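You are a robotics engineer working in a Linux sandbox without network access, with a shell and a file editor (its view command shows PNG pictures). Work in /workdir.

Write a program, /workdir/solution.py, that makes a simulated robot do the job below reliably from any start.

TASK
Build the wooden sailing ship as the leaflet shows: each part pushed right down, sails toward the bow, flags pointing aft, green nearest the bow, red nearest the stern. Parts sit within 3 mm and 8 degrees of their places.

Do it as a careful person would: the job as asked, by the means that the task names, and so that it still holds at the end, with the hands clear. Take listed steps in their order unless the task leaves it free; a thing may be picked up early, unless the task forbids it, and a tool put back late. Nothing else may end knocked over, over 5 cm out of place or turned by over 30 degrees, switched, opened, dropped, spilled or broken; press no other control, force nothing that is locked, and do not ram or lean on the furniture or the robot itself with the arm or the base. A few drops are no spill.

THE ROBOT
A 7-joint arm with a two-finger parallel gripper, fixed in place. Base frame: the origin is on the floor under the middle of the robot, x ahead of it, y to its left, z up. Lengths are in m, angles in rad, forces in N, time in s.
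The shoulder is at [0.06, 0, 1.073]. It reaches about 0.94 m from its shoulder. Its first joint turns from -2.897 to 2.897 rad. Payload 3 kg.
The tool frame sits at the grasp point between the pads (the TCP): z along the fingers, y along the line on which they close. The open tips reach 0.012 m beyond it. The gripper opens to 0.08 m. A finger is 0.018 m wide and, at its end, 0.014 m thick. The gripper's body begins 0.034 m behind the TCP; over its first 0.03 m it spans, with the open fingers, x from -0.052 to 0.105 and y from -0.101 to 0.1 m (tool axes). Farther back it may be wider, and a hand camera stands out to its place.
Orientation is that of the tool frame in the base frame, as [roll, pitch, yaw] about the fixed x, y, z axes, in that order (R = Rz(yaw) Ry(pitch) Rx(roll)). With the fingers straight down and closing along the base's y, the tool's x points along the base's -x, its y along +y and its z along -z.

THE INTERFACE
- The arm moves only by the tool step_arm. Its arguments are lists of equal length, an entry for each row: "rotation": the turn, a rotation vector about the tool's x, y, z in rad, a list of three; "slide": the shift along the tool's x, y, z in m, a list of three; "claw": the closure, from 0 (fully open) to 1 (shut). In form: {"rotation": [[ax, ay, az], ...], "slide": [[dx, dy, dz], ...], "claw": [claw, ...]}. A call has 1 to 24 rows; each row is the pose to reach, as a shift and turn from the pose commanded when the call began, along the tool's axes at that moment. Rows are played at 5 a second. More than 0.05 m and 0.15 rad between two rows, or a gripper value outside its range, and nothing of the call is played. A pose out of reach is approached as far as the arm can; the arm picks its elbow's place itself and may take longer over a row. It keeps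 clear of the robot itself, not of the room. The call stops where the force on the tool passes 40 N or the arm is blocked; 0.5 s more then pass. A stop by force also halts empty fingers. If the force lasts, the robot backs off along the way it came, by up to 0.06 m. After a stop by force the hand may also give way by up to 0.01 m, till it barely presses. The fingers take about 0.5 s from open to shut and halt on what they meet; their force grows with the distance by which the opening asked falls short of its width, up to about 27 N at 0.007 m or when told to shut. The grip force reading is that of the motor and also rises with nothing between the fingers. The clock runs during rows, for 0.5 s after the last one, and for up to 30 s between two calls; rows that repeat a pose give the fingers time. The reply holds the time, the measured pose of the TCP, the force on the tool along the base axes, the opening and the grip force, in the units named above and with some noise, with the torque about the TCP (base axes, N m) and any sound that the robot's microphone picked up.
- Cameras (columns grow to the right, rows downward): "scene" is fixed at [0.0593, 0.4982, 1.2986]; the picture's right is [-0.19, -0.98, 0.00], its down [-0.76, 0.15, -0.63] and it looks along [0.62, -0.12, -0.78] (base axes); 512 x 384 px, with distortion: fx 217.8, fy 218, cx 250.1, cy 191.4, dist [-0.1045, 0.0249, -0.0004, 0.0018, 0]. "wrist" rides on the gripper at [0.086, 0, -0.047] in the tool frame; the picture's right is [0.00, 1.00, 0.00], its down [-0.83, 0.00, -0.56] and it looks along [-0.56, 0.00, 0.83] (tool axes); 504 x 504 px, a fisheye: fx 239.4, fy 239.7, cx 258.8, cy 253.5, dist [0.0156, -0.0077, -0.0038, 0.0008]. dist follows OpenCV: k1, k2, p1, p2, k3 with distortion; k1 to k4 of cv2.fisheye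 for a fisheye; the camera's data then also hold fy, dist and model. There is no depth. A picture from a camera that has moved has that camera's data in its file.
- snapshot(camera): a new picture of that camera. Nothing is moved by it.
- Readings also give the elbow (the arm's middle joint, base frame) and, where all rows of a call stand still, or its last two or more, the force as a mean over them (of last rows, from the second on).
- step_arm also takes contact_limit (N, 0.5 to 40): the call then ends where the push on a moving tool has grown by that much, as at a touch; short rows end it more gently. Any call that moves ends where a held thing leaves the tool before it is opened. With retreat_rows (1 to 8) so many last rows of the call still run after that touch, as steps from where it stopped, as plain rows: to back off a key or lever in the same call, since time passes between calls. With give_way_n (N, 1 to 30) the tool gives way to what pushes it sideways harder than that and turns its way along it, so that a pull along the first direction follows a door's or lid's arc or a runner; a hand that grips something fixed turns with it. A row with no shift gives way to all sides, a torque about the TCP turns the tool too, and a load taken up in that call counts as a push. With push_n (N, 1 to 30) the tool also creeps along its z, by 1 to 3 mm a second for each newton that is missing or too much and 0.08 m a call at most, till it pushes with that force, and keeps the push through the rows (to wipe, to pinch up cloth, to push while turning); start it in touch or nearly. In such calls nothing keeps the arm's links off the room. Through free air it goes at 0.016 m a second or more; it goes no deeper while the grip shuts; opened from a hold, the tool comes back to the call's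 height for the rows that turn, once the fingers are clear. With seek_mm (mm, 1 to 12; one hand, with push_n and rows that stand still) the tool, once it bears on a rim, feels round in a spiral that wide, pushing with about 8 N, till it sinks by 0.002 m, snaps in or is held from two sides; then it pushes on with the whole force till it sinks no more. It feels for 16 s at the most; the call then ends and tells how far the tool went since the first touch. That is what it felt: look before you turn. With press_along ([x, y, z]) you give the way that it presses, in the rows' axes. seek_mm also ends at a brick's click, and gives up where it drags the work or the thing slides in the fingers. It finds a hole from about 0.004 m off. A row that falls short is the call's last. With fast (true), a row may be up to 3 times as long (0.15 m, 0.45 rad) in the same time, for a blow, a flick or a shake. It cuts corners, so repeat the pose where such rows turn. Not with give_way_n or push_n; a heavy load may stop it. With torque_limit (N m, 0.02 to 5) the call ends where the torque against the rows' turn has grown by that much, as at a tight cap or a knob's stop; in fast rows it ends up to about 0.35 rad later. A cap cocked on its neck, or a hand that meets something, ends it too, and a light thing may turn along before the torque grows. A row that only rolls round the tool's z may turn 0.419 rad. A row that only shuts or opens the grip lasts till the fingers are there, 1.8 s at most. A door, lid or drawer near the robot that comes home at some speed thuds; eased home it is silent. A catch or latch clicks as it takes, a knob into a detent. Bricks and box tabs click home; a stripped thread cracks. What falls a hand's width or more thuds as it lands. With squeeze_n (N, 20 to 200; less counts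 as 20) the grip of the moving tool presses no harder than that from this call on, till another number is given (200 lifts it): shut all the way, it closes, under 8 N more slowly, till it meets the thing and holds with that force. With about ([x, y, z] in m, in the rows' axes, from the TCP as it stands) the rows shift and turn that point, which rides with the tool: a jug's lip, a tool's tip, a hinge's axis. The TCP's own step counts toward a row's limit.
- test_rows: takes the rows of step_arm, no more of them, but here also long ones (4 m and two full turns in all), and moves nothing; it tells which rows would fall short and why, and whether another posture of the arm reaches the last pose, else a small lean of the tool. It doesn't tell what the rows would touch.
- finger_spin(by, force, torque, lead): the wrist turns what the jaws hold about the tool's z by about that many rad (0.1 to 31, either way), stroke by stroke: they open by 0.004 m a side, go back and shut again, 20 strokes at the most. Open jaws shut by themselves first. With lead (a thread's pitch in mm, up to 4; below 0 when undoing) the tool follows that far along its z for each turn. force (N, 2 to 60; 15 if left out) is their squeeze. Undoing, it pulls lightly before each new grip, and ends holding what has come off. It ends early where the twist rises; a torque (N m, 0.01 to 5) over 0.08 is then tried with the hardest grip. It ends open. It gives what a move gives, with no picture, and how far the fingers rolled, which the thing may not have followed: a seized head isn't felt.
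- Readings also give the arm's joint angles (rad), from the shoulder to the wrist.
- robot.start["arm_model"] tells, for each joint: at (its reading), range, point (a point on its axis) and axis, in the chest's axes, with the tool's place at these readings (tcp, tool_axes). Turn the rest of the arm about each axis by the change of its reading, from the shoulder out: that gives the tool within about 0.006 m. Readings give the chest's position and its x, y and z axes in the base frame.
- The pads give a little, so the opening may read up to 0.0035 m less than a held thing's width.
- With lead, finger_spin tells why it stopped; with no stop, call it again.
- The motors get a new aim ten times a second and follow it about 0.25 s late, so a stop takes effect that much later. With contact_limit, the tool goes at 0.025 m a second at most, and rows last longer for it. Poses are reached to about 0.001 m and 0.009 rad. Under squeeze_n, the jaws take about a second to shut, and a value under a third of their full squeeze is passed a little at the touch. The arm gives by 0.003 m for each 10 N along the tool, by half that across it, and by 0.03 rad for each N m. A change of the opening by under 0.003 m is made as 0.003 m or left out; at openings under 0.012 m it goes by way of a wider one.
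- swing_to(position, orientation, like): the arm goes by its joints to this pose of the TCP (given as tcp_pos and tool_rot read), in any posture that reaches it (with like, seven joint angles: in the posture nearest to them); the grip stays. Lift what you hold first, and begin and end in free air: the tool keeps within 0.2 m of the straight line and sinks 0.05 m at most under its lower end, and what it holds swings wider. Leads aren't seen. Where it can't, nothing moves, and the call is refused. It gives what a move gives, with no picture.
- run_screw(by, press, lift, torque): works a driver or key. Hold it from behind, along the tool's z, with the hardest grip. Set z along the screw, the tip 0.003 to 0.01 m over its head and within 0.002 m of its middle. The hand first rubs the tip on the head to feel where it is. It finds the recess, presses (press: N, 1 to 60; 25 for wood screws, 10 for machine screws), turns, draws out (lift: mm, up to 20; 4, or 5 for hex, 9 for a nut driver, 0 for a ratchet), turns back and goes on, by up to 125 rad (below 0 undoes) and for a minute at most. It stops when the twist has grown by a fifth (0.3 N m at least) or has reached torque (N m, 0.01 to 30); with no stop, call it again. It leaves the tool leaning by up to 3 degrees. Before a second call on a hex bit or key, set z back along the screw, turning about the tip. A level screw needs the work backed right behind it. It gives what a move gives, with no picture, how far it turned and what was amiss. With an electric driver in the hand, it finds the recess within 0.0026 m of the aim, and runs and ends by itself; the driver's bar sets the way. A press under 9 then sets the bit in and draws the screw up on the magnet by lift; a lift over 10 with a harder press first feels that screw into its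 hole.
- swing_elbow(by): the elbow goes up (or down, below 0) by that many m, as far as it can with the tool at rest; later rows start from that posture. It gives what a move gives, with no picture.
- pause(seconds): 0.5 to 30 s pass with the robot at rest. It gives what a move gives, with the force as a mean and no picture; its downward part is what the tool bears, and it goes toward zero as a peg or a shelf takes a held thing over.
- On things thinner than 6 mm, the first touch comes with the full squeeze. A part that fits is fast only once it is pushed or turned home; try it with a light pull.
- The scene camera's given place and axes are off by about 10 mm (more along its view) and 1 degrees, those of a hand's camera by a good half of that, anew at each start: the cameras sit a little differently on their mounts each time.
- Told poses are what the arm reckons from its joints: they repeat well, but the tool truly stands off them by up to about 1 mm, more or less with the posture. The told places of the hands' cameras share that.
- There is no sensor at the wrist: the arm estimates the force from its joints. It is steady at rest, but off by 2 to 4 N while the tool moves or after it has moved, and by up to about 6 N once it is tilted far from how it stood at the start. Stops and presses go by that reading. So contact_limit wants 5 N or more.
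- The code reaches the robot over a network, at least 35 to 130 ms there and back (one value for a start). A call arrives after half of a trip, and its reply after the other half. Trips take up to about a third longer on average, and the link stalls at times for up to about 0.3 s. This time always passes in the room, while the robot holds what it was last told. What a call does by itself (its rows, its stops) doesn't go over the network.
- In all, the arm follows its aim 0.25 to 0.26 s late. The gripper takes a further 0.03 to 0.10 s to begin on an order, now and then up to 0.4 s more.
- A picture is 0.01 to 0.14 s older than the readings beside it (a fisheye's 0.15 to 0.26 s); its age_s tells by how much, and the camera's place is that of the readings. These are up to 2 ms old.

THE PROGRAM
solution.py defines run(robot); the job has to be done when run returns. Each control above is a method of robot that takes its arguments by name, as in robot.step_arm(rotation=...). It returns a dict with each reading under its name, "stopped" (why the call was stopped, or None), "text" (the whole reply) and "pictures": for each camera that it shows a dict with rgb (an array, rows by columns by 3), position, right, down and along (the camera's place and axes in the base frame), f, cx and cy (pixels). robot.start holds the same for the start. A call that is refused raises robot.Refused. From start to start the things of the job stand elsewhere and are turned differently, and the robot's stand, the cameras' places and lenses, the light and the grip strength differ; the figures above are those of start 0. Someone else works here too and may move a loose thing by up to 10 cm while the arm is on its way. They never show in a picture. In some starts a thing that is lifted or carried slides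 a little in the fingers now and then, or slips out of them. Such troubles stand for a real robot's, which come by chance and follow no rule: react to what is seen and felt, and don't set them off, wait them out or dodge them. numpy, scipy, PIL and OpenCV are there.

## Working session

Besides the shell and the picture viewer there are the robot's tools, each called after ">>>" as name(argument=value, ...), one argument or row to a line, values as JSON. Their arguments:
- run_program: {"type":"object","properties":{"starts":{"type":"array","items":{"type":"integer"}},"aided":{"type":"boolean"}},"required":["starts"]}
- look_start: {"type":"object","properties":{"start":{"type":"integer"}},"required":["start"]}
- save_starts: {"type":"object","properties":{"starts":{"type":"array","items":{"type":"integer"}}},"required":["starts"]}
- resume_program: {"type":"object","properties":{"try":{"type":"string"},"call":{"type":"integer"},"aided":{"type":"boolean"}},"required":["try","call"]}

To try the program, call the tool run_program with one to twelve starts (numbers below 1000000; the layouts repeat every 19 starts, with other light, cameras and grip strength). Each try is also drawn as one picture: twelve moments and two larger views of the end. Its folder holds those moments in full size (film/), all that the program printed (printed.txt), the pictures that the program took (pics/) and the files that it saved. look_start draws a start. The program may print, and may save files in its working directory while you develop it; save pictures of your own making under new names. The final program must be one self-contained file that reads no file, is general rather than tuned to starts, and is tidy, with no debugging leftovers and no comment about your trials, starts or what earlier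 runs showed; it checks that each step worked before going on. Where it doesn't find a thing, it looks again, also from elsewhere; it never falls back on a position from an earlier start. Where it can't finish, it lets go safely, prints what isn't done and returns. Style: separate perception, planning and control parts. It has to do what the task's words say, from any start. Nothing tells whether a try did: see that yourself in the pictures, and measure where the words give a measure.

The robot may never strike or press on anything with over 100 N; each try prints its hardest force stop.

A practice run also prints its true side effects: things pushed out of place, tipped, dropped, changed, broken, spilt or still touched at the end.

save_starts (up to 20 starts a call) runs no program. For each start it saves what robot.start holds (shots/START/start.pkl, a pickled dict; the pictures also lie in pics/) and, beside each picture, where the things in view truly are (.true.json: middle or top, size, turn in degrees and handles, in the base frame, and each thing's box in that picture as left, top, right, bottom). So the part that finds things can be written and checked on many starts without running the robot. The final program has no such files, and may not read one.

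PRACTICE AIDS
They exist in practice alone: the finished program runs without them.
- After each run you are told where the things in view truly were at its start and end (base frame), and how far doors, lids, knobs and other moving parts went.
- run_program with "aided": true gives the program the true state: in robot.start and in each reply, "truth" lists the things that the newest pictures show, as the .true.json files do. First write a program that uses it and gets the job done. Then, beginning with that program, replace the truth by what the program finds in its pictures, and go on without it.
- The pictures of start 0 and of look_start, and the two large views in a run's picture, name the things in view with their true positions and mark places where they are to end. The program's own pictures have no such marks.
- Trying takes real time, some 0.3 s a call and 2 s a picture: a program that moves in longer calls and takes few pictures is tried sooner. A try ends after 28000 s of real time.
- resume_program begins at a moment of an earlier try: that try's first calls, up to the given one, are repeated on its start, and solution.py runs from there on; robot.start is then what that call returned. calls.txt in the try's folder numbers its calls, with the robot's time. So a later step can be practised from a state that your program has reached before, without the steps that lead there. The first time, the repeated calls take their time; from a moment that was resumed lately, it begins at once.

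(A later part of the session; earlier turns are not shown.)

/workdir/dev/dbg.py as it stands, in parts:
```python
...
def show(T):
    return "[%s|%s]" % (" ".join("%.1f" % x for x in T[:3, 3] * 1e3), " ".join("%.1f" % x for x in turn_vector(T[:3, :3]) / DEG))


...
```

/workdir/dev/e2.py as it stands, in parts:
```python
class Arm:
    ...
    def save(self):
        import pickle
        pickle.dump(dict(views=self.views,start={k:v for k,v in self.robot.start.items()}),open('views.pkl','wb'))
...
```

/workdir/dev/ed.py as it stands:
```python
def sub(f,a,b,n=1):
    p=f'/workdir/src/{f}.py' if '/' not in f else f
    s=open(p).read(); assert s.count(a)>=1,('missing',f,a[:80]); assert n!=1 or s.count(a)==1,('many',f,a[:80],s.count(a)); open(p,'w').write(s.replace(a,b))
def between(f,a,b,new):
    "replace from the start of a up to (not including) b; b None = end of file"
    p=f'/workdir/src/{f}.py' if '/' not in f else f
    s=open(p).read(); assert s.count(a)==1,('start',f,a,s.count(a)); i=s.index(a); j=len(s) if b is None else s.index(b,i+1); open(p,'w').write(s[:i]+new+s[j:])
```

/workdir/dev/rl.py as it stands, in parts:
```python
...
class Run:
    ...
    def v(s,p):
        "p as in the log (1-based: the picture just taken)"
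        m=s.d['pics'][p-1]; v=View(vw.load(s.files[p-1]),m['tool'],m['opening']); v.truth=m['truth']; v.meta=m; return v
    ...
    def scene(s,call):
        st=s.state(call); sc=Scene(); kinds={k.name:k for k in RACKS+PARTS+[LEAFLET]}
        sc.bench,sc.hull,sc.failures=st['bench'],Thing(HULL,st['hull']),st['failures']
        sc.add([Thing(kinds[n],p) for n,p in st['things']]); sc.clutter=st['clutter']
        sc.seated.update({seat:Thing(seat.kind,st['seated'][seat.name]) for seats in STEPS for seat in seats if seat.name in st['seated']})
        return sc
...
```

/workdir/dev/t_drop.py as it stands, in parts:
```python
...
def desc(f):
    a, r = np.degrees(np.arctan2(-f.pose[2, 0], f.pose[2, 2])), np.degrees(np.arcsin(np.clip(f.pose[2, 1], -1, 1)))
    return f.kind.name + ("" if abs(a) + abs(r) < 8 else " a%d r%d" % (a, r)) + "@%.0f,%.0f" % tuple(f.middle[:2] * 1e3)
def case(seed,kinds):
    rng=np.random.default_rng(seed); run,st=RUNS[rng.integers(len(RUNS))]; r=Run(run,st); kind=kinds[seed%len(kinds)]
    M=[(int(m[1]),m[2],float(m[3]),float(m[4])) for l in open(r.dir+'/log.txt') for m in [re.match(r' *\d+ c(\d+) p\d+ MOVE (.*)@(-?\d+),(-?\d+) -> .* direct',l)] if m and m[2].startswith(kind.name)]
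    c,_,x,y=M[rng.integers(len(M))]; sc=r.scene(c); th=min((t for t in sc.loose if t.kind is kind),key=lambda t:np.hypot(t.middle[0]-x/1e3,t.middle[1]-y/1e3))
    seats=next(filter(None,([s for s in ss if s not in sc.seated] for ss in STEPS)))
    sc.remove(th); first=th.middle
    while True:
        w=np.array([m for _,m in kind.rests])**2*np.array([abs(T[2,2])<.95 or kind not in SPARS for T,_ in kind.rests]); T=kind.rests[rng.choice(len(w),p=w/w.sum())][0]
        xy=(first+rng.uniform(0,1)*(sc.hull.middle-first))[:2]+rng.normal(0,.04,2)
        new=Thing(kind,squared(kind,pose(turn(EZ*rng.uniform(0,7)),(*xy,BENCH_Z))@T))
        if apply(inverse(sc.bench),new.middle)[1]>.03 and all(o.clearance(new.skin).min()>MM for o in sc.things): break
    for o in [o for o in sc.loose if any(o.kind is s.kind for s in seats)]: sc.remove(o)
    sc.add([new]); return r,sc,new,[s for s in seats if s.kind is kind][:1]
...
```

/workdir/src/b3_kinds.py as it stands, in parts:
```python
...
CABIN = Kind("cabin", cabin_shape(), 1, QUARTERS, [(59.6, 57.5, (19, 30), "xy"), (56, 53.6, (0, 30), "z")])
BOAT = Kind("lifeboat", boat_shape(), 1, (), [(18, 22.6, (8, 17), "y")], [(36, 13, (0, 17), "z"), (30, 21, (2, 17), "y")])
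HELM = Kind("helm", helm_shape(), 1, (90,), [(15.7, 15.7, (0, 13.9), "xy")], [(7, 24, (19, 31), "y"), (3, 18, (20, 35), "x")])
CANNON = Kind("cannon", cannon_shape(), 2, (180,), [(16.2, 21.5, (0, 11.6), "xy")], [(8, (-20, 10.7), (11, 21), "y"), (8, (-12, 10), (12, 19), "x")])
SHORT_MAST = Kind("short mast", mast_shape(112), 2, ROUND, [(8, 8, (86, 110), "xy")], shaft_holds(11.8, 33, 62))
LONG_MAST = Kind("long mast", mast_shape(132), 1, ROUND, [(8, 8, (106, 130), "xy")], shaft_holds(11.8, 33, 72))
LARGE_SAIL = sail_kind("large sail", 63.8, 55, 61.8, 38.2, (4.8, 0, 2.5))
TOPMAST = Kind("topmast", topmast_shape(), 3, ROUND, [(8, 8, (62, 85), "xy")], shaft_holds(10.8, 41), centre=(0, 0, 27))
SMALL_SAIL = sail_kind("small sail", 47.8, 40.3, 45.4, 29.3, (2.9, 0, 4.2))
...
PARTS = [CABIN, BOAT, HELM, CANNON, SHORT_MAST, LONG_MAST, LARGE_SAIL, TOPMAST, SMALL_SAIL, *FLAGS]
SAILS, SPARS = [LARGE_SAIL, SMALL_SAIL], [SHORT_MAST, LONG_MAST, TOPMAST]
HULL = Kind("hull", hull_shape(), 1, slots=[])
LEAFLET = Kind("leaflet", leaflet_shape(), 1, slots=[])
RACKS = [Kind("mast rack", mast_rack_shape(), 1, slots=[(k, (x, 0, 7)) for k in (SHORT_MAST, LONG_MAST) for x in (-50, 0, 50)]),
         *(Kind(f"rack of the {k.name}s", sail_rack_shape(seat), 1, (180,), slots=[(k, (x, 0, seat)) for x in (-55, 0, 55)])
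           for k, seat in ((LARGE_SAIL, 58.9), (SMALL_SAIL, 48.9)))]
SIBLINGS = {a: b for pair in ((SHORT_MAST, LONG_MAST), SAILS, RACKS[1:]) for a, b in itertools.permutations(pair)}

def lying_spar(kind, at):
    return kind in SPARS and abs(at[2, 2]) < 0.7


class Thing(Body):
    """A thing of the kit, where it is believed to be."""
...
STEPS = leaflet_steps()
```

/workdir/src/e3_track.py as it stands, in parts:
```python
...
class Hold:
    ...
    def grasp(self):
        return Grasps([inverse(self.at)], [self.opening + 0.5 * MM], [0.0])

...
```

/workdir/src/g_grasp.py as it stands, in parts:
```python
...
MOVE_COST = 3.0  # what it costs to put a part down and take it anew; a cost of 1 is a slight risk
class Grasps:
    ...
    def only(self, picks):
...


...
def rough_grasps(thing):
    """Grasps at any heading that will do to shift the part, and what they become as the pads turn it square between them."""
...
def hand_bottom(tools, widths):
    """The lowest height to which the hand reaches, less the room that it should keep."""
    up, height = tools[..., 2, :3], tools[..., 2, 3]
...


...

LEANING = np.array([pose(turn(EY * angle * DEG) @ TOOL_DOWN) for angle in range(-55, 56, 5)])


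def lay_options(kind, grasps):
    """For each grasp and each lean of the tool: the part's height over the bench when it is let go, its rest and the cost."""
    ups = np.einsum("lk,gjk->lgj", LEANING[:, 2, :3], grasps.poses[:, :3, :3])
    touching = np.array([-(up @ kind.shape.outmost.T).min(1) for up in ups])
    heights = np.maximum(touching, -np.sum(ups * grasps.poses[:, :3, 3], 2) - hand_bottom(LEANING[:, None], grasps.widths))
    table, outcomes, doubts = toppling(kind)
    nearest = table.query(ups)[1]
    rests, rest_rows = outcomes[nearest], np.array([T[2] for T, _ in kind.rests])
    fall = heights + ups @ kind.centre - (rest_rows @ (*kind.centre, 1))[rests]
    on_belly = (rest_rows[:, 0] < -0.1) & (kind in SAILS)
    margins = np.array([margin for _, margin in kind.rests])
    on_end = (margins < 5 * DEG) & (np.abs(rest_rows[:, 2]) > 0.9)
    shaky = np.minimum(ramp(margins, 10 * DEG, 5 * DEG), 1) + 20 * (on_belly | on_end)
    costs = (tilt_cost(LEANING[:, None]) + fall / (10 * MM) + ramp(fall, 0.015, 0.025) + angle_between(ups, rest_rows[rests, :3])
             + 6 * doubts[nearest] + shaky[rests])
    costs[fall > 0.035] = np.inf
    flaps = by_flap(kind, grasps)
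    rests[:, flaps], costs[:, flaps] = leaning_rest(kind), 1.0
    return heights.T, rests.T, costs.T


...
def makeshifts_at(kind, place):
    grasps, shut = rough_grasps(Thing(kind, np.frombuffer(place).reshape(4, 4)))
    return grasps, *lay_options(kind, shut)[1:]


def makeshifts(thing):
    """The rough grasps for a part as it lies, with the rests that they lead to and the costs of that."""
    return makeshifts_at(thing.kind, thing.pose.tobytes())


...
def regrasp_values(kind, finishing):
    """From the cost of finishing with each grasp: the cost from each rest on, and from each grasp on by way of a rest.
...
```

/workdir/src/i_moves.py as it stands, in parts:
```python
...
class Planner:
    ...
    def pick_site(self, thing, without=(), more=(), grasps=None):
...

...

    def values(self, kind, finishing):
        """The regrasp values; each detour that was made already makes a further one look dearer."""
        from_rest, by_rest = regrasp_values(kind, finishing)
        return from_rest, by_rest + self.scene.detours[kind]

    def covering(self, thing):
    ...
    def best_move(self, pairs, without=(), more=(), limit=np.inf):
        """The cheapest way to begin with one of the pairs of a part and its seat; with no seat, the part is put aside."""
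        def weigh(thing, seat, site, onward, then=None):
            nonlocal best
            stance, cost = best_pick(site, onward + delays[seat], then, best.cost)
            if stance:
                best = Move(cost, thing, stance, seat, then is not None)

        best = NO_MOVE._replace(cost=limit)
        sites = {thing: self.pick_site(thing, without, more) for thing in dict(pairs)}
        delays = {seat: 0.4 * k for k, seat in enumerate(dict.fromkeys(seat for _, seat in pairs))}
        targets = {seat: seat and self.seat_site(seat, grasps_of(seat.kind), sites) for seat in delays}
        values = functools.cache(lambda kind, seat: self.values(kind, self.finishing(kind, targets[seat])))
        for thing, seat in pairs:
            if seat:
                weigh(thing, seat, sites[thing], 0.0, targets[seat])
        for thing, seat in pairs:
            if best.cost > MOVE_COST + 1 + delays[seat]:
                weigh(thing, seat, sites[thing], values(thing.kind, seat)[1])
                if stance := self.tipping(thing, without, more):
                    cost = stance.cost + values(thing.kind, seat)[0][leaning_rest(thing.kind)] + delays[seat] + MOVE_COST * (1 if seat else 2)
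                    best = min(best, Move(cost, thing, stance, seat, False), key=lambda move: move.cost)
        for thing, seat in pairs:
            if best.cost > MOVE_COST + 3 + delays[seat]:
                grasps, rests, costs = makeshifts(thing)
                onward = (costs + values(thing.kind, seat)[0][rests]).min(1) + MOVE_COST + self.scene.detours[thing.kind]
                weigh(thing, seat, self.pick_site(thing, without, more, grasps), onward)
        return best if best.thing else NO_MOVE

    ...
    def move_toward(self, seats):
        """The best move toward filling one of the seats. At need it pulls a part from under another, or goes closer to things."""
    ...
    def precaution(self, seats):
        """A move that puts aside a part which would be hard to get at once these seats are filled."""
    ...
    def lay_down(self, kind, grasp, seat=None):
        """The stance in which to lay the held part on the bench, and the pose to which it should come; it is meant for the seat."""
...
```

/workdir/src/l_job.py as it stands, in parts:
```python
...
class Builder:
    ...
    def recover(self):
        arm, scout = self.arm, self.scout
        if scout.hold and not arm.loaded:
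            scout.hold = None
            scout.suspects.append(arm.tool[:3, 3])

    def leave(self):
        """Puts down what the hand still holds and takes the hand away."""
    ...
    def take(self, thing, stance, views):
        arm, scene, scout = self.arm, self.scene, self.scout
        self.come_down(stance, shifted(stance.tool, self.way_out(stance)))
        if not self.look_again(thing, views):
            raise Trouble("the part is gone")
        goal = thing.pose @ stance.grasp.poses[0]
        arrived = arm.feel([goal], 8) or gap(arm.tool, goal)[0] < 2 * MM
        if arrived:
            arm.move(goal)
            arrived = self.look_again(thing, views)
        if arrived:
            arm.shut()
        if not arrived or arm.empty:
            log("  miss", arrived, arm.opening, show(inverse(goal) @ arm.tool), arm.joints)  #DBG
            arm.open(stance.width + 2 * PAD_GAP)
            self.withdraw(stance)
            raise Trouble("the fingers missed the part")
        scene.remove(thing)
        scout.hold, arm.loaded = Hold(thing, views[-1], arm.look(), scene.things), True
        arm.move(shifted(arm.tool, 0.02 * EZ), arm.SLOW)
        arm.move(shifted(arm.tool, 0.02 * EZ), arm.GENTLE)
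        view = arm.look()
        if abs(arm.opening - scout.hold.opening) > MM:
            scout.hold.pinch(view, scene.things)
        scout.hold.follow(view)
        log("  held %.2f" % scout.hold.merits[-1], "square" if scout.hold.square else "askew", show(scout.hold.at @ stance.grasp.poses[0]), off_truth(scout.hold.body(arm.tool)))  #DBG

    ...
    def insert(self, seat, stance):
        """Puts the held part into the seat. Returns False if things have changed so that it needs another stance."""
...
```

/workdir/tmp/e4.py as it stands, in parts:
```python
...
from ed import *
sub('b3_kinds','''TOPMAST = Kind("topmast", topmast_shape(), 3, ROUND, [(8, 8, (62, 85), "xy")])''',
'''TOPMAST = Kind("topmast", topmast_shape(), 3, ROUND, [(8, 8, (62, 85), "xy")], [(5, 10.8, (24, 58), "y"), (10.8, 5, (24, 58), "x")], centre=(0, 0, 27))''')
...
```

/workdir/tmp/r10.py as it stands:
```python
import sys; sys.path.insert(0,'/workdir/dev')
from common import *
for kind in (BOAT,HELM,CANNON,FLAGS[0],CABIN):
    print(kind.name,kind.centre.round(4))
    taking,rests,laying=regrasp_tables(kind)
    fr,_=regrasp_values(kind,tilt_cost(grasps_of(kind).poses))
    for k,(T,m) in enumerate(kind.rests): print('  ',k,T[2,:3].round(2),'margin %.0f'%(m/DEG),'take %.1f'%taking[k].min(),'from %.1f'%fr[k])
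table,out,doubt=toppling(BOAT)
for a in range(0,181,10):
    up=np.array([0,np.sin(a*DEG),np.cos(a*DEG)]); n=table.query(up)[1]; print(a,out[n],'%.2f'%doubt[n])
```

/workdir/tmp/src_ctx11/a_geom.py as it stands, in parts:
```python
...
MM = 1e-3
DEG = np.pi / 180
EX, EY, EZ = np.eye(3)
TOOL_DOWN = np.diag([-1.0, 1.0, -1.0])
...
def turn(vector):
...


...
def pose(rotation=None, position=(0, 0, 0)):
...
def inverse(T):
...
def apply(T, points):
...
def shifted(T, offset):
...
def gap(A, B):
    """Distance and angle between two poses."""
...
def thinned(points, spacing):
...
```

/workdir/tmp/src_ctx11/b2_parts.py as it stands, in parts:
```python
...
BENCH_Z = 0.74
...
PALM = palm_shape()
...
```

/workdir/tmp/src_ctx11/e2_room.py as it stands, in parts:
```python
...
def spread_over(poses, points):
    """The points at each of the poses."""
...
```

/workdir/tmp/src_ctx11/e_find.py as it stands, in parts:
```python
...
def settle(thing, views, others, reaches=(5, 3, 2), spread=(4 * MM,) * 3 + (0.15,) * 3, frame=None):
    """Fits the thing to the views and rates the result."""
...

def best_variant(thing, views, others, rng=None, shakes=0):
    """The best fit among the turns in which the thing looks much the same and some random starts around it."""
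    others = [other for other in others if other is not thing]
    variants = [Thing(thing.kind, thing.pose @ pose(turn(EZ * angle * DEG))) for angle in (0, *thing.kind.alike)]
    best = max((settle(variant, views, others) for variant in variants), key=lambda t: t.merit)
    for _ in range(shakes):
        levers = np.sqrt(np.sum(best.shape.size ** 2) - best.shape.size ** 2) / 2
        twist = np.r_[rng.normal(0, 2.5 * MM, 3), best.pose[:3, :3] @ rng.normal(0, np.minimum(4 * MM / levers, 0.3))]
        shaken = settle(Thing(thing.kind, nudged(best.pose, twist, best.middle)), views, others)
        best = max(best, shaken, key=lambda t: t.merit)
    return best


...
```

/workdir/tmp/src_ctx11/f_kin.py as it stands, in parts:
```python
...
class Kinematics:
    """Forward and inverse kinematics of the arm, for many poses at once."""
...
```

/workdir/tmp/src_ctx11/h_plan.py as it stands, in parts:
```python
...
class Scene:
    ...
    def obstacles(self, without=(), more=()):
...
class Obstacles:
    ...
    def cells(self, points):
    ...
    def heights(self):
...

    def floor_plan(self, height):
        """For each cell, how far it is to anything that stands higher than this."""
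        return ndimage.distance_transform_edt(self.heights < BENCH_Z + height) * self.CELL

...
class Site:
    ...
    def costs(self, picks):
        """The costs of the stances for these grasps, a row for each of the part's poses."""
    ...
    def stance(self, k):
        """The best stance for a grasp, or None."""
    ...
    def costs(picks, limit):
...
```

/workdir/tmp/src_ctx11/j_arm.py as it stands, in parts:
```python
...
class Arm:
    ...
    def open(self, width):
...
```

```bash
cd /workdir && cp -r src tmp/src_ctx12 && python - <<'E'
import sys; sys.path.insert(0,'dev')
from ed import *
sub('b3_kinds','''SAILS, SPARS = [LARGE_SAIL, SMALL_SAIL], [SHORT_MAST, LONG_MAST, TOPMAST]
''','''SAILS, MASTS = [LARGE_SAIL, SMALL_SAIL], [SHORT_MAST, LONG_MAST]
''')
sub('b3_kinds','for k in (SHORT_MAST, LONG_MAST) for x','for k in MASTS for x')
sub('b3_kinds','for pair in ((SHORT_MAST, LONG_MAST), SAILS,','for pair in (MASTS, SAILS,')
sub('b3_kinds','''    return kind in SPARS and abs(at[2, 2]) < 0.7
''','''    return kind in (*MASTS, TOPMAST) and abs(at[2, 2]) < 0.7


def racked(thing):
    return thing.kind in MASTS + SAILS and thing.pose[2, 2] > 0.98
''')
sub('e_find','''def best_variant(thing, views, others, rng=None, shakes=0):
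    """The best fit among the turns in which the thing looks much the same and some random starts around it."""
    others = [other for other in others if other is not thing]
    variants = [Thing(thing.kind, thing.pose @ pose(turn(EZ * angle * DEG))) for angle in (0, *thing.kind.alike)]
    best = max((settle(variant, views, others) for variant in variants), key=lambda t: t.merit)
''','''def look_alikes(thing):
    """The poses in which the thing looks much the same: turned about its z and, for a fallen mast, end for end."""
    ends = [thing.pose]
    if thing.kind in MASTS and not racked(thing):
        ends.append(thing.pose @ pose(turn(EY * np.pi), EZ * (thing.shape.size[2] - 12 * MM)))
    return [at @ pose(turn(EZ * angle * DEG)) for at in ends for angle in (0, *thing.kind.alike)]


def best_variant(thing, views, others, rng=None, shakes=0):
    """The best fit among the poses in which the thing looks much the same and some random starts around it."""
    others = [other for other in others if other is not thing]
    best = max((settle(Thing(thing.kind, at), views, others) for at in look_alikes(thing)), key=lambda t: t.merit)
''')
sub('g_grasp','''LEANING = np.array([pose(turn(EY * angle * DEG) @ TOOL_DOWN) for angle in range(-55, 56, 5)])
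''','''LEANING = np.array([pose(turn(axis * angle * DEG) @ TOOL_DOWN)
                    for axis, angles in ((EY, range(-55, 56, 5)), (EX, (-40, -30, 30, 40))) for angle in angles])
''')
sub('g_grasp','''             + 6 * doubts[nearest] + shaky[rests])''','''             + 6 * doubts[nearest] + shaky[rests] + 6 * np.abs(LEANING[:, 2, 1:2]))''')
sub('i_moves','''            if best.cost > MOVE_COST + 3 + delays[seat]:''','''            if best.cost > MOVE_COST + 3 + delays[seat] and not racked(thing):''')
sub('i_moves','''    def values(self, kind, finishing):
        """The regrasp values; each detour that was made already makes a further one look dearer."""
        from_rest, by_rest = regrasp_values(kind, finishing)
        return from_rest, by_rest + self.scene.detours[kind]
''','''    def impatience(self, kind):
        """Each detour that was made already makes a further one look dearer."""
        return 0.6 * self.scene.detours[kind] ** 2

    def values(self, kind, finishing):
        from_rest, by_rest = regrasp_values(kind, finishing)
        return from_rest, by_rest + self.impatience(kind)
''')
sub('i_moves','+ MOVE_COST + self.scene.detours[thing.kind]','+ MOVE_COST + self.impatience(thing.kind)')
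sub('l_job','''        arm, scout = self.arm, self.scout
        if scout.hold and not arm.loaded:
            scout.hold = None
            scout.suspects.append(arm.tool[:3, 3])
''','''        arm, scout = self.arm, self.scout
        self.prepared.clear()
        if scout.hold and not arm.loaded:
            scout.hold = None
            scout.suspects.append(arm.tool[:3, 3])
''')
E
sed -i 's/kind not in SPARS/kind not in MASTS+[TOPMAST]/' dev/t_drop.py; grep -n SPARS src/*.py dev/*.py
cat > tmp/r11.py <<'E'
import sys,re; sys.path.insert(0,'/workdir/dev')
from t_drop import *
def showmv(mv): return ('%.1f %s w%.0f tilt %.0f %s'%(mv.cost,desc(mv.thing),mv.stance.width*1e3,np.arccos(-mv.stance.tool[2,2])/DEG,mv.direct)) if mv.thing else 'NONE'
if __name__=='__main__':
    r=Run(29,215); sc=r.scene(294); pl=Planner(Kinematics(r.d['start']),sc)
    seats=[s for s in STEPS[3] if s not in sc.seated]
    t=time.time(); print(showmv(pl.precaution(seats)),time.time()-t)
    print(showmv(pl.move_toward([STEPS[3][1]])),time.time()-t)
    for c in (217,244,271):
        r=Run(29,211); sc=r.scene(c); pl=Planner(Kinematics(r.d['start']),sc)
        mv=pl.move_toward([STEPS[1][0]]); print(showmv(mv))
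        g,shut=rough_grasps(mv.thing); k=np.argmin(np.abs(g.poses-mv.stance.grasp.poses[0]).sum((1,2)))
        st,rest=pl.lay_down(BOAT,shut.only([k]),STEPS[1][0]); print('  ',st.tool[2].round(3),rest[2].round(2),st.part[2].round(3))
E
OMP_NUM_THREADS=1 python tmp/r10.py | grep -E "^[a-z]|from"; OMP_NUM_THREADS=1 python tmp/r11.py
```

```text
lifeboat [ 0.0001 -0.      0.01  ]
   0 [-0.    0.96  0.29] margin 40 take inf from 21.1
   1 [0. 0. 1.] margin 33 take 0.1 from 0.1
   2 [-0.   -0.96  0.29] margin 40 take inf from 21.1
   3 [-0. -0. -1.] margin 57 take 0.5 from inf
helm [-0.      0.      0.0146]
   0 [-0.    0.99  0.17] margin 23 take 0.1 from 2.2
   1 [-0.   -0.99  0.17] margin 23 take 0.1 from 2.2
   2 [0.53 0.85 0.  ] margin 9 take inf from 21.2
   3 [ 0.96  0.   -0.27] margin 20 take 0.1 from 7.7
   4 [ 0.53 -0.85  0.  ] margin 9 take inf from 21.2
   5 [-0.53  0.85  0.  ] margin 9 take inf from 21.2
   6 [-0.96  0.   -0.27] margin 20 take 0.1 from 7.7
   7 [-0.53 -0.85  0.  ] margin 9 take inf from 21.2
   8 [0. 0. 1.] margin 28 take 0.2 from 0.2
   9 [-0. -0. -1.] margin 2 take 0.1 from 7.8
cannon [ 0.     -0.0015  0.0095]
   0 [-0.    0.83  0.55] margin 12 take 0.1 from 1.0
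   1 [ 0.85  0.   -0.53] margin 18 take 0.4 from 7.0
   2 [-0.42  0.84  0.36] margin 1 take 0.7 from 2.6
   3 [ 0.03 -1.   -0.04] margin 16 take 0.1 from 2.6
   4 [-0.85  0.   -0.53] margin 18 take 0.4 from 6.9
   5 [ 0.81 -0.02 -0.59] margin 21 take 0.4 from 7.1
   6 [0.42 0.84 0.36] margin 1 take 0.7 from 2.6
   7 [-0.81 -0.02 -0.59] margin 21 take 0.4 from 7.0
   8 [0. 0. 1.] margin 40 take 0.3 from 0.3
   9 [1. 0. 0.] margin 14 take 0.4 from 2.8
   10 [-1.  0.  0.] margin 14 take 0.4 from 2.8
green flag [-0.0023  0.      0.0142]
   0 [-0.   -0.96 -0.27] margin 4 take 0.1 from 6.2
   1 [-0.    0.96 -0.27] margin 4 take 0.1 from 6.3
   2 [ 0.31  0.   -0.95] margin 3 take 0.1 from 7.6
   3 [-0.96  0.   -0.27] margin 7 take 0.1 from 6.4
   4 [0. 0. 1.] margin 19 take 0.1 from 0.1
   5 [-0. -1.  0.] margin 12 take 0.2 from 2.8
   6 [-1.  0.  0.] margin 9 take 0.2 from 2.9
   7 [0.81 0.   0.59] margin 24 take 0.1 from 1.0
   8 [0. 1. 0.] margin 12 take 0.2 from 2.8
cabin [0.0002 0.0001 0.0162]
   0 [0.   1.   0.07] margin 27 take 0.2 from 2.2
   1 [1.   0.   0.07] margin 26 take 0.2 from 2.2
   2 [-1.    0.    0.07] margin 26 take 0.1 from 2.2
   3 [-0.   -1.    0.07] margin 27 take 0.2 from 2.2
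   4 [0. 0. 1.] margin 59 take 0.1 from 0.1
   5 [ 0.2   0.   -0.98] margin 26 take 0.1 from 7.6
NONE 13.203859806060791
NONE 49.62221336364746
26.6 lifeboat a5 r-80@516,269 w29 tilt 15 False
   [ 0.259 -0.    -0.966  0.758] [ 0.   -0.96  0.29  0.75] [-0.027 -1.    -0.     0.752]
25.9 lifeboat a4 r-79@512,274 w24 tilt nan False
   [-0.    -0.    -1.     0.757] [ 0.   -0.96  0.29  0.75] [-0.015 -1.    -0.     0.752]
26.0 lifeboat a-4 r-79@512,275 w24 tilt 0 False
   [ 0.     0.    -1.     0.758] [-0.   -0.96  0.29  0.75] [ 0.013 -1.    -0.     0.752]/workdir/tmp/r11.py:3: RuntimeWarning: invalid value encountered in arccos
  def showmv(mv): return ('%.1f %s w%.0f tilt %.0f %s'%(mv.cost,desc(mv.thing),mv.stance.width*1e3,np.arccos(-mv.stance.tool[2,2])/DEG,mv.direct)) if mv.thing else 'NONE'
```

```bash
cd /workdir && cat > tmp/r12.py <<'E'
import sys,re; sys.path.insert(0,'/workdir/dev')
from t_drop import *
np.set_printoptions(suppress=True,linewidth=200)
print(hand_bottom(LEANING[-4:],0.02), PALM.outmost.min(0),PALM.outmost.max(0))
for rest in (0,3):
    th=Thing(BOAT,shifted(BOAT.rests[rest][0],(0.5,0,BENCH_Z)))
    g,shut=rough_grasps(th); print(len(g))
    H,R,C=lay_options(BOAT,shut)
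    ups=np.einsum("lk,gjk->glj", LEANING[:, 2, :3], shut.poses[:, :3, :3])
    for l in range(23,27):
        k=np.argmax(ups[:,l,2]); print(rest,l,'best up',ups[k,l].round(2),'w',shut.widths[k],'h %.3f'%H[k,l],R[k,l],'%.1f'%C[k,l],'gcost %.1f'%g.costs[k],'tool y',shut.poses[k][:3,1].round(2),'z',shut.poses[k][:3,2].round(2))
E
OMP_NUM_THREADS=1 python tmp/r12.py; grep -n "PALM\b" -B1 -A8 src/b2_parts.py | head -50
```

```text
[-0.04451883 -0.02655514 -0.02655514 -0.04451883] [-0.053 -0.104 -0.165] [ 0.106  0.104 -0.034]
642
0 23 best up [0.5  0.58 0.64] w 0.04537348226452962 h 0.026 0 8.5 gcost 3.3 tool y [ 0. -0. -1.] z [-0.65 -0.76 -0.  ]
0 24 best up [0.56 0.66 0.5 ] w 0.04537348226452962 h 0.013 0 5.2 gcost 3.3 tool y [ 0. -0. -1.] z [-0.65 -0.76 -0.  ]
0 25 best up [-0.56  0.66  0.5 ] w 0.04537348226452962 h 0.013 0 5.2 gcost 3.3 tool y [0. 0. 1.] z [ 0.65 -0.76 -0.  ]
0 26 best up [-0.5   0.58  0.64] w 0.04537348226452962 h 0.026 0 8.5 gcost 3.3 tool y [0. 0. 1.] z [ 0.65 -0.76 -0.  ]
690
3 23 best up [ 0.54  0.64 -0.54] w 0.021000078003472172 h 0.039 3 21.1 gcost 1.6 tool y [ 0. -1. -0.] z [-0.71 -0.    0.71]
3 24 best up [-0.61 -0.5  -0.61] w 0.04537058457845344 h 0.028 3 6.0 gcost 3.7 tool y [0. 1. 0.] z [ 0.71 -0.    0.71]
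3 25 best up [-0.61  0.5  -0.61] w 0.04537058457845344 h 0.028 3 6.0 gcost 3.7 tool y [0. 1. 0.] z [ 0.71 -0.    0.71]
3 26 best up [-0.54  0.64 -0.54] w 0.021000078003472172 h 0.039 3 21.1 gcost 1.6 tool y [0. 1. 0.] z [ 0.71 -0.    0.71]
122-FINGER = finger_shape()
123:PALM = palm_shape()
124:PALM_FRONT = Shape(PALM.solids[:1], 20 * MM)
125-
126-
127-def fingers_at(tool, opening):
128-    return [Body(FINGER, tool @ pose(turn(EZ * side)) @ pose(None, EY * opening / 2)) for side in (0, np.pi)]
129-
130-
```

```bash
cd /workdir && python - <<'E'
import sys; sys.path.insert(0,'dev')
from ed import *
sub('g_grasp','''LEANING = np.array([pose(turn(axis * angle * DEG) @ TOOL_DOWN)
                    for axis, angles in ((EY, range(-55, 56, 5)), (EX, (-40, -30, 30, 40))) for angle in angles])
''','''LEANING = np.array([pose(turn(EY * angle * DEG) @ TOOL_DOWN) for angle in range(-55, 56, 5)])
''')
sub('g_grasp',''' + 6 * np.abs(LEANING[:, 2, 1:2]))''',''')''')
sub('b3_kinds','''[(36, 13, (0, 17), "z"), (30, 21, (2, 17), "y")])''','''
            [(36, 13, (0, 17), "z"), (30, 21, (2, 17), "y"), (58, 7, (10, 17), "x")])''')
sub('b3_kinds','''(8, 17), "y")], 
''','''(8, 17), "y")],
''')
E
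cat > tmp/r11b.py <<'E'
import sys,re; sys.path.insert(0,'/workdir/tmp')
from r11 import *
for c in (98,133,161,217,244):
        r=Run(29,211); sc=r.scene(c); pl=Planner(Kinematics(r.d['start']),sc)
        mv=pl.move_toward([STEPS[1][0]]); print(showmv(mv))
        if mv.thing.kind is not BOAT: continue
        g,shut=rough_grasps(mv.thing); k=np.argmin(np.abs(g.poses-mv.stance.grasp.poses[0]).sum((1,2)))
        st,rest=pl.lay_down(BOAT,shut.only([k]),STEPS[1][0]); print('  ',st.tool[2].round(3),rest[2].round(2),st.part[2].round(3),mv.stance.grasp.poses[0].round(3))
E
OMP_NUM_THREADS=1 python tmp/r11b.py
```

```text
10.2 lifeboat a2 r-79@355,470 w63 tilt 30 False
   [-0.5    0.    -0.866  0.759] [-0.    0.    1.    0.74] [-0.    -0.339  0.941  0.742] [[-0.469 -0.844 -0.261  0.001]
 [-0.619  0.103  0.779 -0.004]
 [-0.63   0.527 -0.57   0.016]
 [ 0.     0.     0.     1.   ]]
9.4 lifeboat a9 r-77@330,373 w65 tilt 15 False
   [-0.643  0.    -0.766  0.771] [-0.    0.    1.    0.74] [ 0.    -0.383  0.924  0.755] [[ 0.314 -0.942  0.122 -0.001]
 [-0.455 -0.037  0.89  -0.004]
 [-0.833 -0.335 -0.44   0.016]
 [ 0.     0.     0.     1.   ]]
10.8 lifeboat a7 r-78@350,355 w63 tilt 15 False
   [-0.707 -0.    -0.707  0.78 ] [0.   0.   1.   0.74] [-0.    -0.317  0.948  0.763] [[-0.179 -0.984 -0.022  0.   ]
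 [-0.441  0.06   0.896 -0.006]
 [-0.879  0.17  -0.444  0.016]
 [ 0.     0.     0.     1.   ]]
17.1 small sail@517,147 w18 tilt 18 False
10.4 lifeboat a4 r-79@512,274 w63 tilt 15 False
   [ 0.707  0.    -0.707  0.76 ] [0.   0.   1.   0.74] [ 0.    -0.337  0.941  0.742] [[-0.158  0.986  0.058 -0.   ]
 [ 0.426  0.015  0.905 -0.007]
 [ 0.891  0.167 -0.423  0.017]
 [ 0.     0.     0.     1.   ]]
```

```bash
cd /workdir && grep -n "" runs/029_start209/log.txt | sed -n '/c262/,/c288/p' | cut -c1-260; cat dev/lg.py | head -30
```

```text
77: 360 c262 p97 found ['short mast a-107 r0@522,679'] lacking []
78: 360 c262 p97 checkpoint cpu 100 mem 251/402
79: 360 c262 p97 MOVE short mast a-107 r0@522,679 -> short mast at the stern  18.9 w40 tilt 15
80: 394 c266 p99   seen 0.58 [-0.3 -1.2 -0.3|-0.7 0.7 -4.9] T(0 -1 -1) y-106 t106/107
81: 397 c269 p100   again 0.54 [0.8 0.3 -0.0|0.3 -0.3 -4.3]
82: 400 c272 p101   again 0.50 [-1.6 -1.1 0.8|-0.5 0.7 -6.0]
83: 402 c274 p102   pinch 0.10 open 10.6 3 [2.4 3.1 0.2|-8.6 2.6 -44.7]
84: 403 c275 p102 STOP stopped in row 2: the force on the tool passed its limit at 40 N (the readings are from after the stop); the commanded pose is now the measured one [530.8 681.9 775.9|-42.3 159.3 6.3]
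85: 403 c275 p102 TROUBLE the part slipped out of the fingers
86: 403 c275 p102 checkpoint cpu 174 mem 254/402
87: 403 c275 p102 search [0.5308 0.6819 0.7759]
88: 416 c288 p108   audit mast rack@446,720 0.17 4 0.23
import sys,glob,re
"usage: lg.py RUN [START [c0 c1]]: unusual events (all lines between calls c0 and c1)"
run=int(sys.argv[1]); start=sys.argv[2] if len(sys.argv)>2 else '*'
def short(l):
    l=re.sub(r'^ *\d+ c(\d+) p(\d+) +',r'\1/\2 ',l); l=l.replace('-0.0','0').replace('0.0 ','0 ').replace('0.0|','0|').replace('0.0]','0]')
    return re.sub(' +',' ',l).replace(' at the ',' ').replace(' in the ',' ').replace('small sail','ss').replace('large sail','ls')[:190]
for d in sorted(glob.glob(f'/workdir/runs/{run:03d}_start{start}')):
    L=open(d+'/log.txt').read().split('\n'); print('==',d.split('/')[-1],[short(l) for l in L if 'checkpoint' in l][-1:], open(d+'/printed.txt').read()[-90:].replace('\n',' ') if glob.glob(d+'/printed.txt') else '')
    move=None
    for l in L:
        m=re.match(r' *\d+ c(\d+) p(\d+) +(\S+) ?(.*)',l)
        if not m:
            if 'Error' in l: print(l[:200])
            continue
        c,w,r=int(m[1]),m[3],m[4]
        if w=='checkpoint': continue
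        if len(sys.argv)>3:
            if int(sys.argv[3])<=c<=int(sys.argv[4]): print(short(l))
            continue
        if w=='MOVE': move=l; continue
        f=[float(x) for x in re.findall(r'(?<![\d.])0\.\d\d(?!\d)',r)[:1]]
        odd=w in('TROUBLE','BLOCKED','TOUCH','UNSEAT','miss','tipped','STOP','SLID','SHORT','SAYS','search','audit') or (w=='found' and (c>70 or 'lacking []' not in r)) or (w=='hull' and 'again' in r)
        odd|=w in('seen','held','laid','base','sits','pinch') and bool(f) and f[0]<{'sits':.3,'base':.3}.get(w,.45)
        if w=='press':
            s=float(r.split()[2]); odd=s>2.2 or s<-3
        if odd:
            if move: print(short(move)); move=None
            print('  ',short(l))
```

```bash
cd /workdir && cat > tmp/pv.py <<'E'
import sys; sys.path.insert(0,'/workdir/dev')
from rl import *
from PIL import Image
r=Run(int(sys.argv[1]),int(sys.argv[2])); ps=[int(x) for x in sys.argv[3:]]
W=Image.new('RGB',(504*min(3,len(ps)),504*((len(ps)+2)//3)))
for k,p in enumerate(ps):
    W.paste(Image.open(r.files[p-1]).convert('RGB'),(504*(k%3),504*(k//3))); m=r.d['pics'][p-1]; print(p,m['call'],m['tool'][:3,3].round(4),m['opening'])
W.save('/workdir/tmp/v.png')
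E
python tmp/pv.py 29 209 100 101 102
```

```text
100 269 [0.5303 0.6802 0.8026] 0.049
101 272 [0.53   0.6798 0.7669] 0.049
102 274 [0.5312 0.6801 0.7719] 0.0106
```

View /workdir/tmp/v.png

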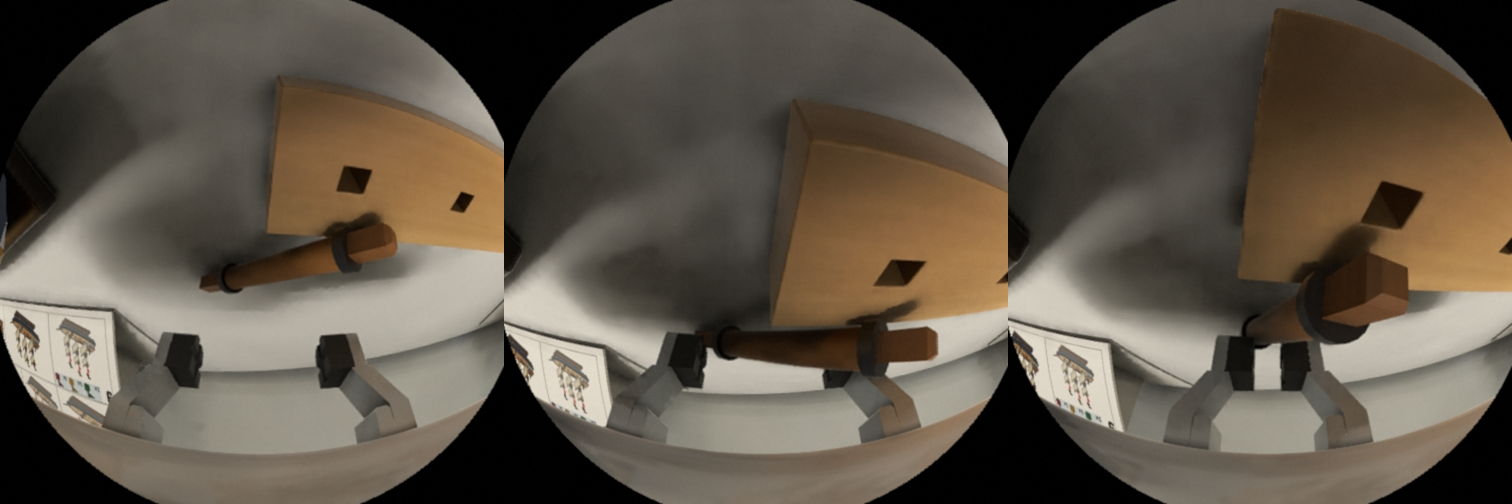

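```bash
cd /workdir && sed -n 1,100p src/a_geom.py | grep -n "def " -A3 | grep -E "def |return" | head -50; grep -n "outmost" src/b_shape.py; grep -n "makeshifts" src/*.py dev/*.py
```

```text
22:def unit(v):
24-    return v / (np.linalg.norm(v, axis=-1, keepdims=True) + 1e-12)
27:def turn(vector):
28-    return Rotation.from_rotvec(vector).as_matrix()
31:def turn_vector(matrix):
32-    return Rotation.from_matrix(matrix).as_rotvec()
35:def pose(rotation=None, position=(0, 0, 0)):
43:def inverse(T):
44-    return np.linalg.inv(T)
47:def apply(T, points):
48-    return np.asarray(points) @ T[:3, :3].T + T[:3, 3]
51:def shifted(T, offset):
52-    return pose(T[:3, :3], T[:3, 3] + offset)
55:def nudged(T, twist, pivot=None):
62:def gap(A, B):
64-    return np.linalg.norm(A[:3, 3] - B[:3, 3]), np.linalg.norm(turn_vector(A[:3, :3].T @ B[:3, :3]))
67:def between(A, B, share):
69-    return nudged(A, share * np.r_[B[:3, 3] - A[:3, 3], spin])
72:def heading(v):
73-    return np.arctan2(v[1], v[0])
76:def level(angle):
77-    return np.array([np.cos(angle), np.sin(angle), 0.0])
80:def angle_between(a, b):
81-    return np.arccos(np.clip(np.sum(unit(a) * unit(b), axis=-1), -1, 1))
84:def ramp(value, good, bad):
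86-    return np.maximum((value - good) / (bad - good), 0) ** 2
89:def thinned(points, spacing):
90-    return points[np.unique(np.round(points / spacing), axis=0, return_index=True)[1]]
93:def aligning(a, b):
99:        self.outmost = self.corners[ConvexHull(self.corners).vertices]
174:        return apply(self.pose, self.shape.outmost)[:, 2].min()
src/g_grasp.py:170:def makeshifts_at(kind, place):
src/g_grasp.py:175:def makeshifts(thing):
src/g_grasp.py:177:    return makeshifts_at(thing.kind, thing.pose.tobytes())
src/i_moves.py:114:                grasps, rests, costs = makeshifts(thing)
```

```bash
cd /workdir && grep -n "def spread_over" -A4 src/*.py && python - <<'E'
import sys; sys.path.insert(0,'dev')
from ed import *
sub('g_grasp','''    return grasps, *lay_options(kind, shut)[1:]
''','''    return grasps, grasps.poses @ inverse(shut.poses), *lay_options(kind, shut)[1:]
''')
sub('g_grasp','''    """The rough grasps for a part as it lies, with the rests that they lead to and the costs of that."""''',
'''    """The rough grasps for a part as it lies, how the pads turn it in each, the rests that they lead to and the costs of that."""''')
sub('i_moves','''                grasps, rests, costs = makeshifts(thing)
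                onward = (costs + values(thing.kind, seat)[0][rests]).min(1) + MOVE_COST + self.impatience(thing.kind)
                weigh(thing, seat, self.pick_site(thing, without, more, grasps), onward)
''','''                grasps, swings, rests, costs = makeshifts(thing)
                site = self.pick_site(thing, without, more, grasps)
                onward = (costs + values(thing.kind, seat)[0][rests]).min(1) + MOVE_COST + self.impatience(thing.kind)
                weigh(thing, seat, site, onward + 5 * site.obstacles.wedge(thing, swings))
''')
sub('h_plan','''    def floor_plan(self, height):''','''    def wedge(self, thing, swings):
        """Which of the swings, given in the part's frame, would drive it into something."""
        points = thinned(thing.shape.rough, 15 * MM)
        swung = spread_over(thing.pose @ swings, points)
        moved = np.linalg.norm(swung - apply(thing.pose, points), axis=2) > 5 * MM
        return (moved & (self.heights[self.cells(swung)] > np.maximum(swung[..., 2], BENCH_Z) + 2 * MM)).any(1)

    def floor_plan(self, height):''')
sub('l_job','''        if not arrived or arm.empty:
''','''        if not arrived or arm.empty or arm.force > 15:
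''')
E
cat > tmp/r11b.py <<'E'
import sys,re; sys.path.insert(0,'/workdir/tmp')
from r11 import *
for st,c,seat in ((209,262,STEPS[3][2]),(209,288,STEPS[3][2]),(211,570,STEPS[3][2]),(214,240,STEPS[3][1]),(216,232,STEPS[3][2])):
        r=Run(29,st); sc=r.scene(c); pl=Planner(Kinematics(r.d['start']),sc); t=time.time()
        mv=pl.move_toward([seat]); print(st,c,showmv(mv),'%.0fs'%(time.time()-t),flush=True)
E
OMP_NUM_THREADS=1 python tmp/r11b.py
```

```text
src/e2_room.py:28:def spread_over(poses, points):
src/e2_room.py-29-    """The points at each of the poses."""
src/e2_room.py-30-    return (points @ poses[:, :3, :3].transpose(0, 2, 1) + poses[:, None, :3, 3]).astype(np.float32)
src/e2_room.py-31-
src/e2_room.py-32-
209 262 18.9 short mast a-107 r0@522,679 w40 tilt 15 False 46s
209 288 14.5 short mast a-107 r0@513,675 w36 tilt 0 False 30s
211 570 21.2 short mast a0 r-89@243,645 w16 tilt 15 False 22s
214 240 17.5 long mast a-179 r86@173,695 w28 tilt 15 False 18s
216 232 13.8 short mast a-89 r0@423,683 w23 tilt 0 False 18s
```

```bash
cd /workdir && cat > tmp/r13.py <<'E'
import sys,re; sys.path.insert(0,'/workdir/tmp')
from r11 import *
np.set_printoptions(suppress=True,linewidth=200,precision=3)
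r=Run(29,209); sc=r.scene(262); th=[t for t in sc.loose if t.kind is SHORT_MAST][0]
g,sw,rests,costs=makeshifts(th); tool=r.d['pics'][100]['tool']
k=np.argmin([gap(tool,th.pose@T)[0]*10+gap(tool,th.pose@T)[1] for T in g.poses]); print(g.widths[k],g.costs[k],show(sw[k]))
ob=sc.obstacles([th]); P=np.outer(np.arange(0,113,8),EZ)*MM
a=apply(th.pose,P); b=apply(th.pose@sw[k],P)
print(np.c_[a,b,ob.heights[ob.cells(b)]]); w=ob.wedge(th,sw); print(w[k],w.mean())
print(th.pose@g.poses[k])
E
OMP_NUM_THREADS=1 python tmp/r13.py
```

```text
0.039521500106765924 5.755055399155641 [ 5.12 41.43 16.16] [ 42.11   4.73 -12.26]
[[0.47  0.692 0.776 0.476 0.648 0.776 0.74 ]
 [0.477 0.69  0.774 0.483 0.651 0.774 0.761]
 [0.485 0.688 0.771 0.489 0.655 0.771 0.761]
 [0.492 0.686 0.769 0.496 0.659 0.769 0.74 ]
 [0.5   0.684 0.767 0.502 0.663 0.767 0.761]
 [0.507 0.682 0.764 0.509 0.667 0.764 0.74 ]
 [0.514 0.68  0.762 0.516 0.67  0.762 0.74 ]
 [0.522 0.679 0.759 0.522 0.674 0.759 0.74 ]
 [0.529 0.677 0.757 0.529 0.678 0.757 0.74 ]
 [0.536 0.675 0.754 0.535 0.682 0.754 0.74 ]
 [0.544 0.673 0.752 0.542 0.686 0.752 0.74 ]
 [0.551 0.671 0.75  0.549 0.69  0.75  0.74 ]
 [0.559 0.669 0.747 0.555 0.693 0.747 0.74 ]
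 [0.566 0.667 0.745 0.562 0.697 0.745 0.74 ]
 [0.573 0.665 0.742 0.568 0.701 0.742 0.74 ]]
False 0.0
[[-0.837 -0.5    0.224  0.531]
 [-0.483  0.866  0.129  0.679]
 [-0.259  0.    -0.966  0.766]
 [ 0.     0.     0.     1.   ]]
```

```bash
cd /workdir && python - <<'E'
import sys; sys.path.insert(0,'dev')
from ed import *
sub('g_grasp','''    return grasps, grasps.poses @ inverse(shut.poses), *lay_options(kind, shut)[1:]
''','''    return grasps, *lay_options(kind, shut)[1:]
''')
sub('g_grasp','''    """The rough grasps for a part as it lies, how the pads turn it in each, the rests that they lead to and the costs of that."""''','''    """The rough grasps for a part as it lies, with the rests that they lead to and the costs of that."""''')
sub('i_moves','''                grasps, swings, rests, costs = makeshifts(thing)
                site = self.pick_site(thing, without, more, grasps)
                onward = (costs + values(thing.kind, seat)[0][rests]).min(1) + MOVE_COST + self.impatience(thing.kind)
                weigh(thing, seat, site, onward + 5 * site.obstacles.wedge(thing, swings))
''','''                grasps, rests, costs = makeshifts(thing)
                onward = (costs + values(thing.kind, seat)[0][rests]).min(1) + MOVE_COST + self.impatience(thing.kind)
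                weigh(thing, seat, self.pick_site(thing, without, more, grasps), onward)
''')
between('h_plan','    def wedge(self','    def floor_plan(self, height):','')
E
diff src/h_plan.py tmp/src_ctx12/h_plan.py; cat dev/ed.py; grep -n "" runs/029_start211/log.txt | sed -n '/c585 /,/c605/p;/c803 p283 MOVE/,/c830/p' | cut -c1-220;  grep -n "" runs/029_start209/log.txt | sed -n '/c563 p201 MOVE/,/c589/p' | cut -c1-220
```

```text
def sub(f,a,b,n=1):
    p=f'/workdir/src/{f}.py' if '/' not in f else f
    s=open(p).read(); assert s.count(a)>=1,('missing',f,a[:80]); assert n!=1 or s.count(a)==1,('many',f,a[:80],s.count(a)); open(p,'w').write(s.replace(a,b))
def between(f,a,b,new):
    "replace from the start of a up to (not including) b; b None = end of file"
    p=f'/workdir/src/{f}.py' if '/' not in f else f
    s=open(p).read(); assert s.count(a)==1,('start',f,a,s.count(a)); i=s.index(a); j=len(s) if b is None else s.index(b,i+1); open(p,'w').write(s[:i]+new+s[j:])
194:1055 c585 p208   swung -0.20 0.16 [0.0 0.0 0.0|0.0 4.2 -0.0] T?
195:1055 c585 p208   held 0.00 askew [-1.2 0.6 0.5|1.0 -0.2 -3.9] T?
196:1067 c587 p208   SAYS heard: thud
197:1067 c587 p208 STOP stopped in row 12: the held thing left the tool; the commanded pose is now the measured one [241.1 561.2 852.7|-135.2 118.0 0.3]
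198:1067 c587 p208 TROUBLE the part slipped out of the fingers
199:1067 c587 p208 checkpoint cpu 498 mem 262/397
200:1067 c587 p208 search [0.2411 0.5612 0.8527]
201:1078 c599 p214   hull 0.03 False [0.9 0.6 -0.0|0.0 -0.0 -0.4]
202:1085 c605 p217   hull again ['0.11', '0.12', '0.78', '0.78'] [27.3 -21.9 -0.1|-0.0 -0.0 10.5]
276:1547 c803 p283 MOVE short mast a89 r0@300,334 -> short mast at the stern direct 3.8 w8 tilt 44
277:1550 c807 p285   seen 0.74 [0.1 0.2 0.1|0.1 0.0 -28.6] T?
278:1554 c810 p286   again 0.69 [-0.4 -0.1 0.1|-0.2 0.7 -15.1]
279:1557 c813 p287   again 0.65 [0.2 -0.0 -0.1|-0.0 -0.1 -15.1]
280:1559 c815 p288   swung -0.27 0.95 [0.0 -0.0 -0.0|0.0 6.3 0.0] T?
281:1559 c815 p288   pinch 0.89 open 7.3 1 [-0.0 1.1 0.7|-0.2 6.1 -0.1]
282:1561 c816 p288 STOP stopped in row 6: the held thing left the tool; the commanded pose is now the measured one [261.3 310.6 776.6|-151.0 -41.1 -62.5]
283:1561 c816 p288 TROUBLE the part slipped out of the fingers
284:1561 c816 p288 checkpoint cpu 755 mem 288/397
285:1561 c816 p288 search [0.2613 0.3106 0.7766]
286:1577 c830 p294 found ['short mast a0 r-89@303,328'] lacking []
220:1063 c563 p201 MOVE topmast@474,235 -> None  16.6 w8 tilt 0
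221:1083 c567 p203   seen 0.72 [0.2 0.2 -0.1|-0.0 0.0 -2.3] T(1 -1 -1) y-89 t0/0
222:1087 c570 p204   again 0.73 [0.1 0.1 -0.2|-0.0 -0.0 -0.4]
223:1090 c573 p205   again 0.75 [0.0 -0.0 -0.0|-0.0 0.0 0.9]
224:1092 c575 p206   pinch 0.96 open 7.6 1 [0.2 1.6 0.0|-0.1 -0.4 0.6]
225:1095 c577 p206 STOP stopped in row 4: the held thing left the tool; the commanded pose is now the measured one [473.2 235.8 859.2|-100.2 149.2 0.5]
226:1095 c577 p206 TROUBLE the part slipped out of the fingers
227:1095 c577 p206 checkpoint cpu 575 mem 275/402
228:1095 c577 p206 search [0.4732 0.2358 0.8592]
229:1108 c589 p212 found ['topmast a-98 r0@399,267'] lacking []
```

```bash
cd /workdir && grep -n "" runs/029_start211/log.txt | sed -n '/c570 p202 MOVE/,/c605 p217 found/p' | cut -c1-220; python tmp/pv.py 29 211 205 206 207 208 209 212
```

```text
189:1008 c570 p202 MOVE short mast a0 r-89@243,645 -> short mast at the stern  21.2 w16 tilt 15
190:1042 c574 p204   seen 0.58 [-0.8 -0.4 -0.2|0.1 0.6 15.0] T?
191:1046 c577 p205   again 0.56 [0.2 -0.3 0.0|-0.0 -0.1 15.0]
192:1050 c580 p206   again 0.56 [0.0 -0.0 -0.0|0.0 0.0 15.0]
193:1051 c582 p207   pinch 0.00 open 11.4 3 [0.0 1.9 0.0|1.0 -0.0 -3.6]
194:1055 c585 p208   swung -0.20 0.16 [0.0 0.0 0.0|0.0 4.2 -0.0] T?
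195:1055 c585 p208   held 0.00 askew [-1.2 0.6 0.5|1.0 -0.2 -3.9] T?
196:1067 c587 p208   SAYS heard: thud
197:1067 c587 p208 STOP stopped in row 12: the held thing left the tool; the commanded pose is now the measured one [241.1 561.2 852.7|-135.2 118.0 0.3]
198:1067 c587 p208 TROUBLE the part slipped out of the fingers
199:1067 c587 p208 checkpoint cpu 498 mem 262/397
200:1067 c587 p208 search [0.2411 0.5612 0.8527]
201:1078 c599 p214   hull 0.03 False [0.9 0.6 -0.0|0.0 -0.0 -0.4]
202:1085 c605 p217   hull again ['0.11', '0.12', '0.78', '0.78'] [27.3 -21.9 -0.1|-0.0 -0.0 10.5]
203:1085 c605 p217   sits lifeboat@376,504 0.66 4 [-0.7 -0.0 0.1|0.8 0.4 -0.6] T(0 -1 -1) y-1 t0/0
204:1085 c605 p217 found ['short mast a-89 r0@165,678'] lacking []
205 577 [0.2296 0.6447 0.7904] 0.0247
206 580 [0.2305 0.6438 0.7563] 0.0247
207 582 [0.2304 0.644  0.7564] 0.0114
208 585 [0.2304 0.6438 0.795 ] 0.0115
209 589 [0.2243 0.5079 0.9017] 0.0
212 595 [0.2588 0.6163 0.8718] 0.0
```

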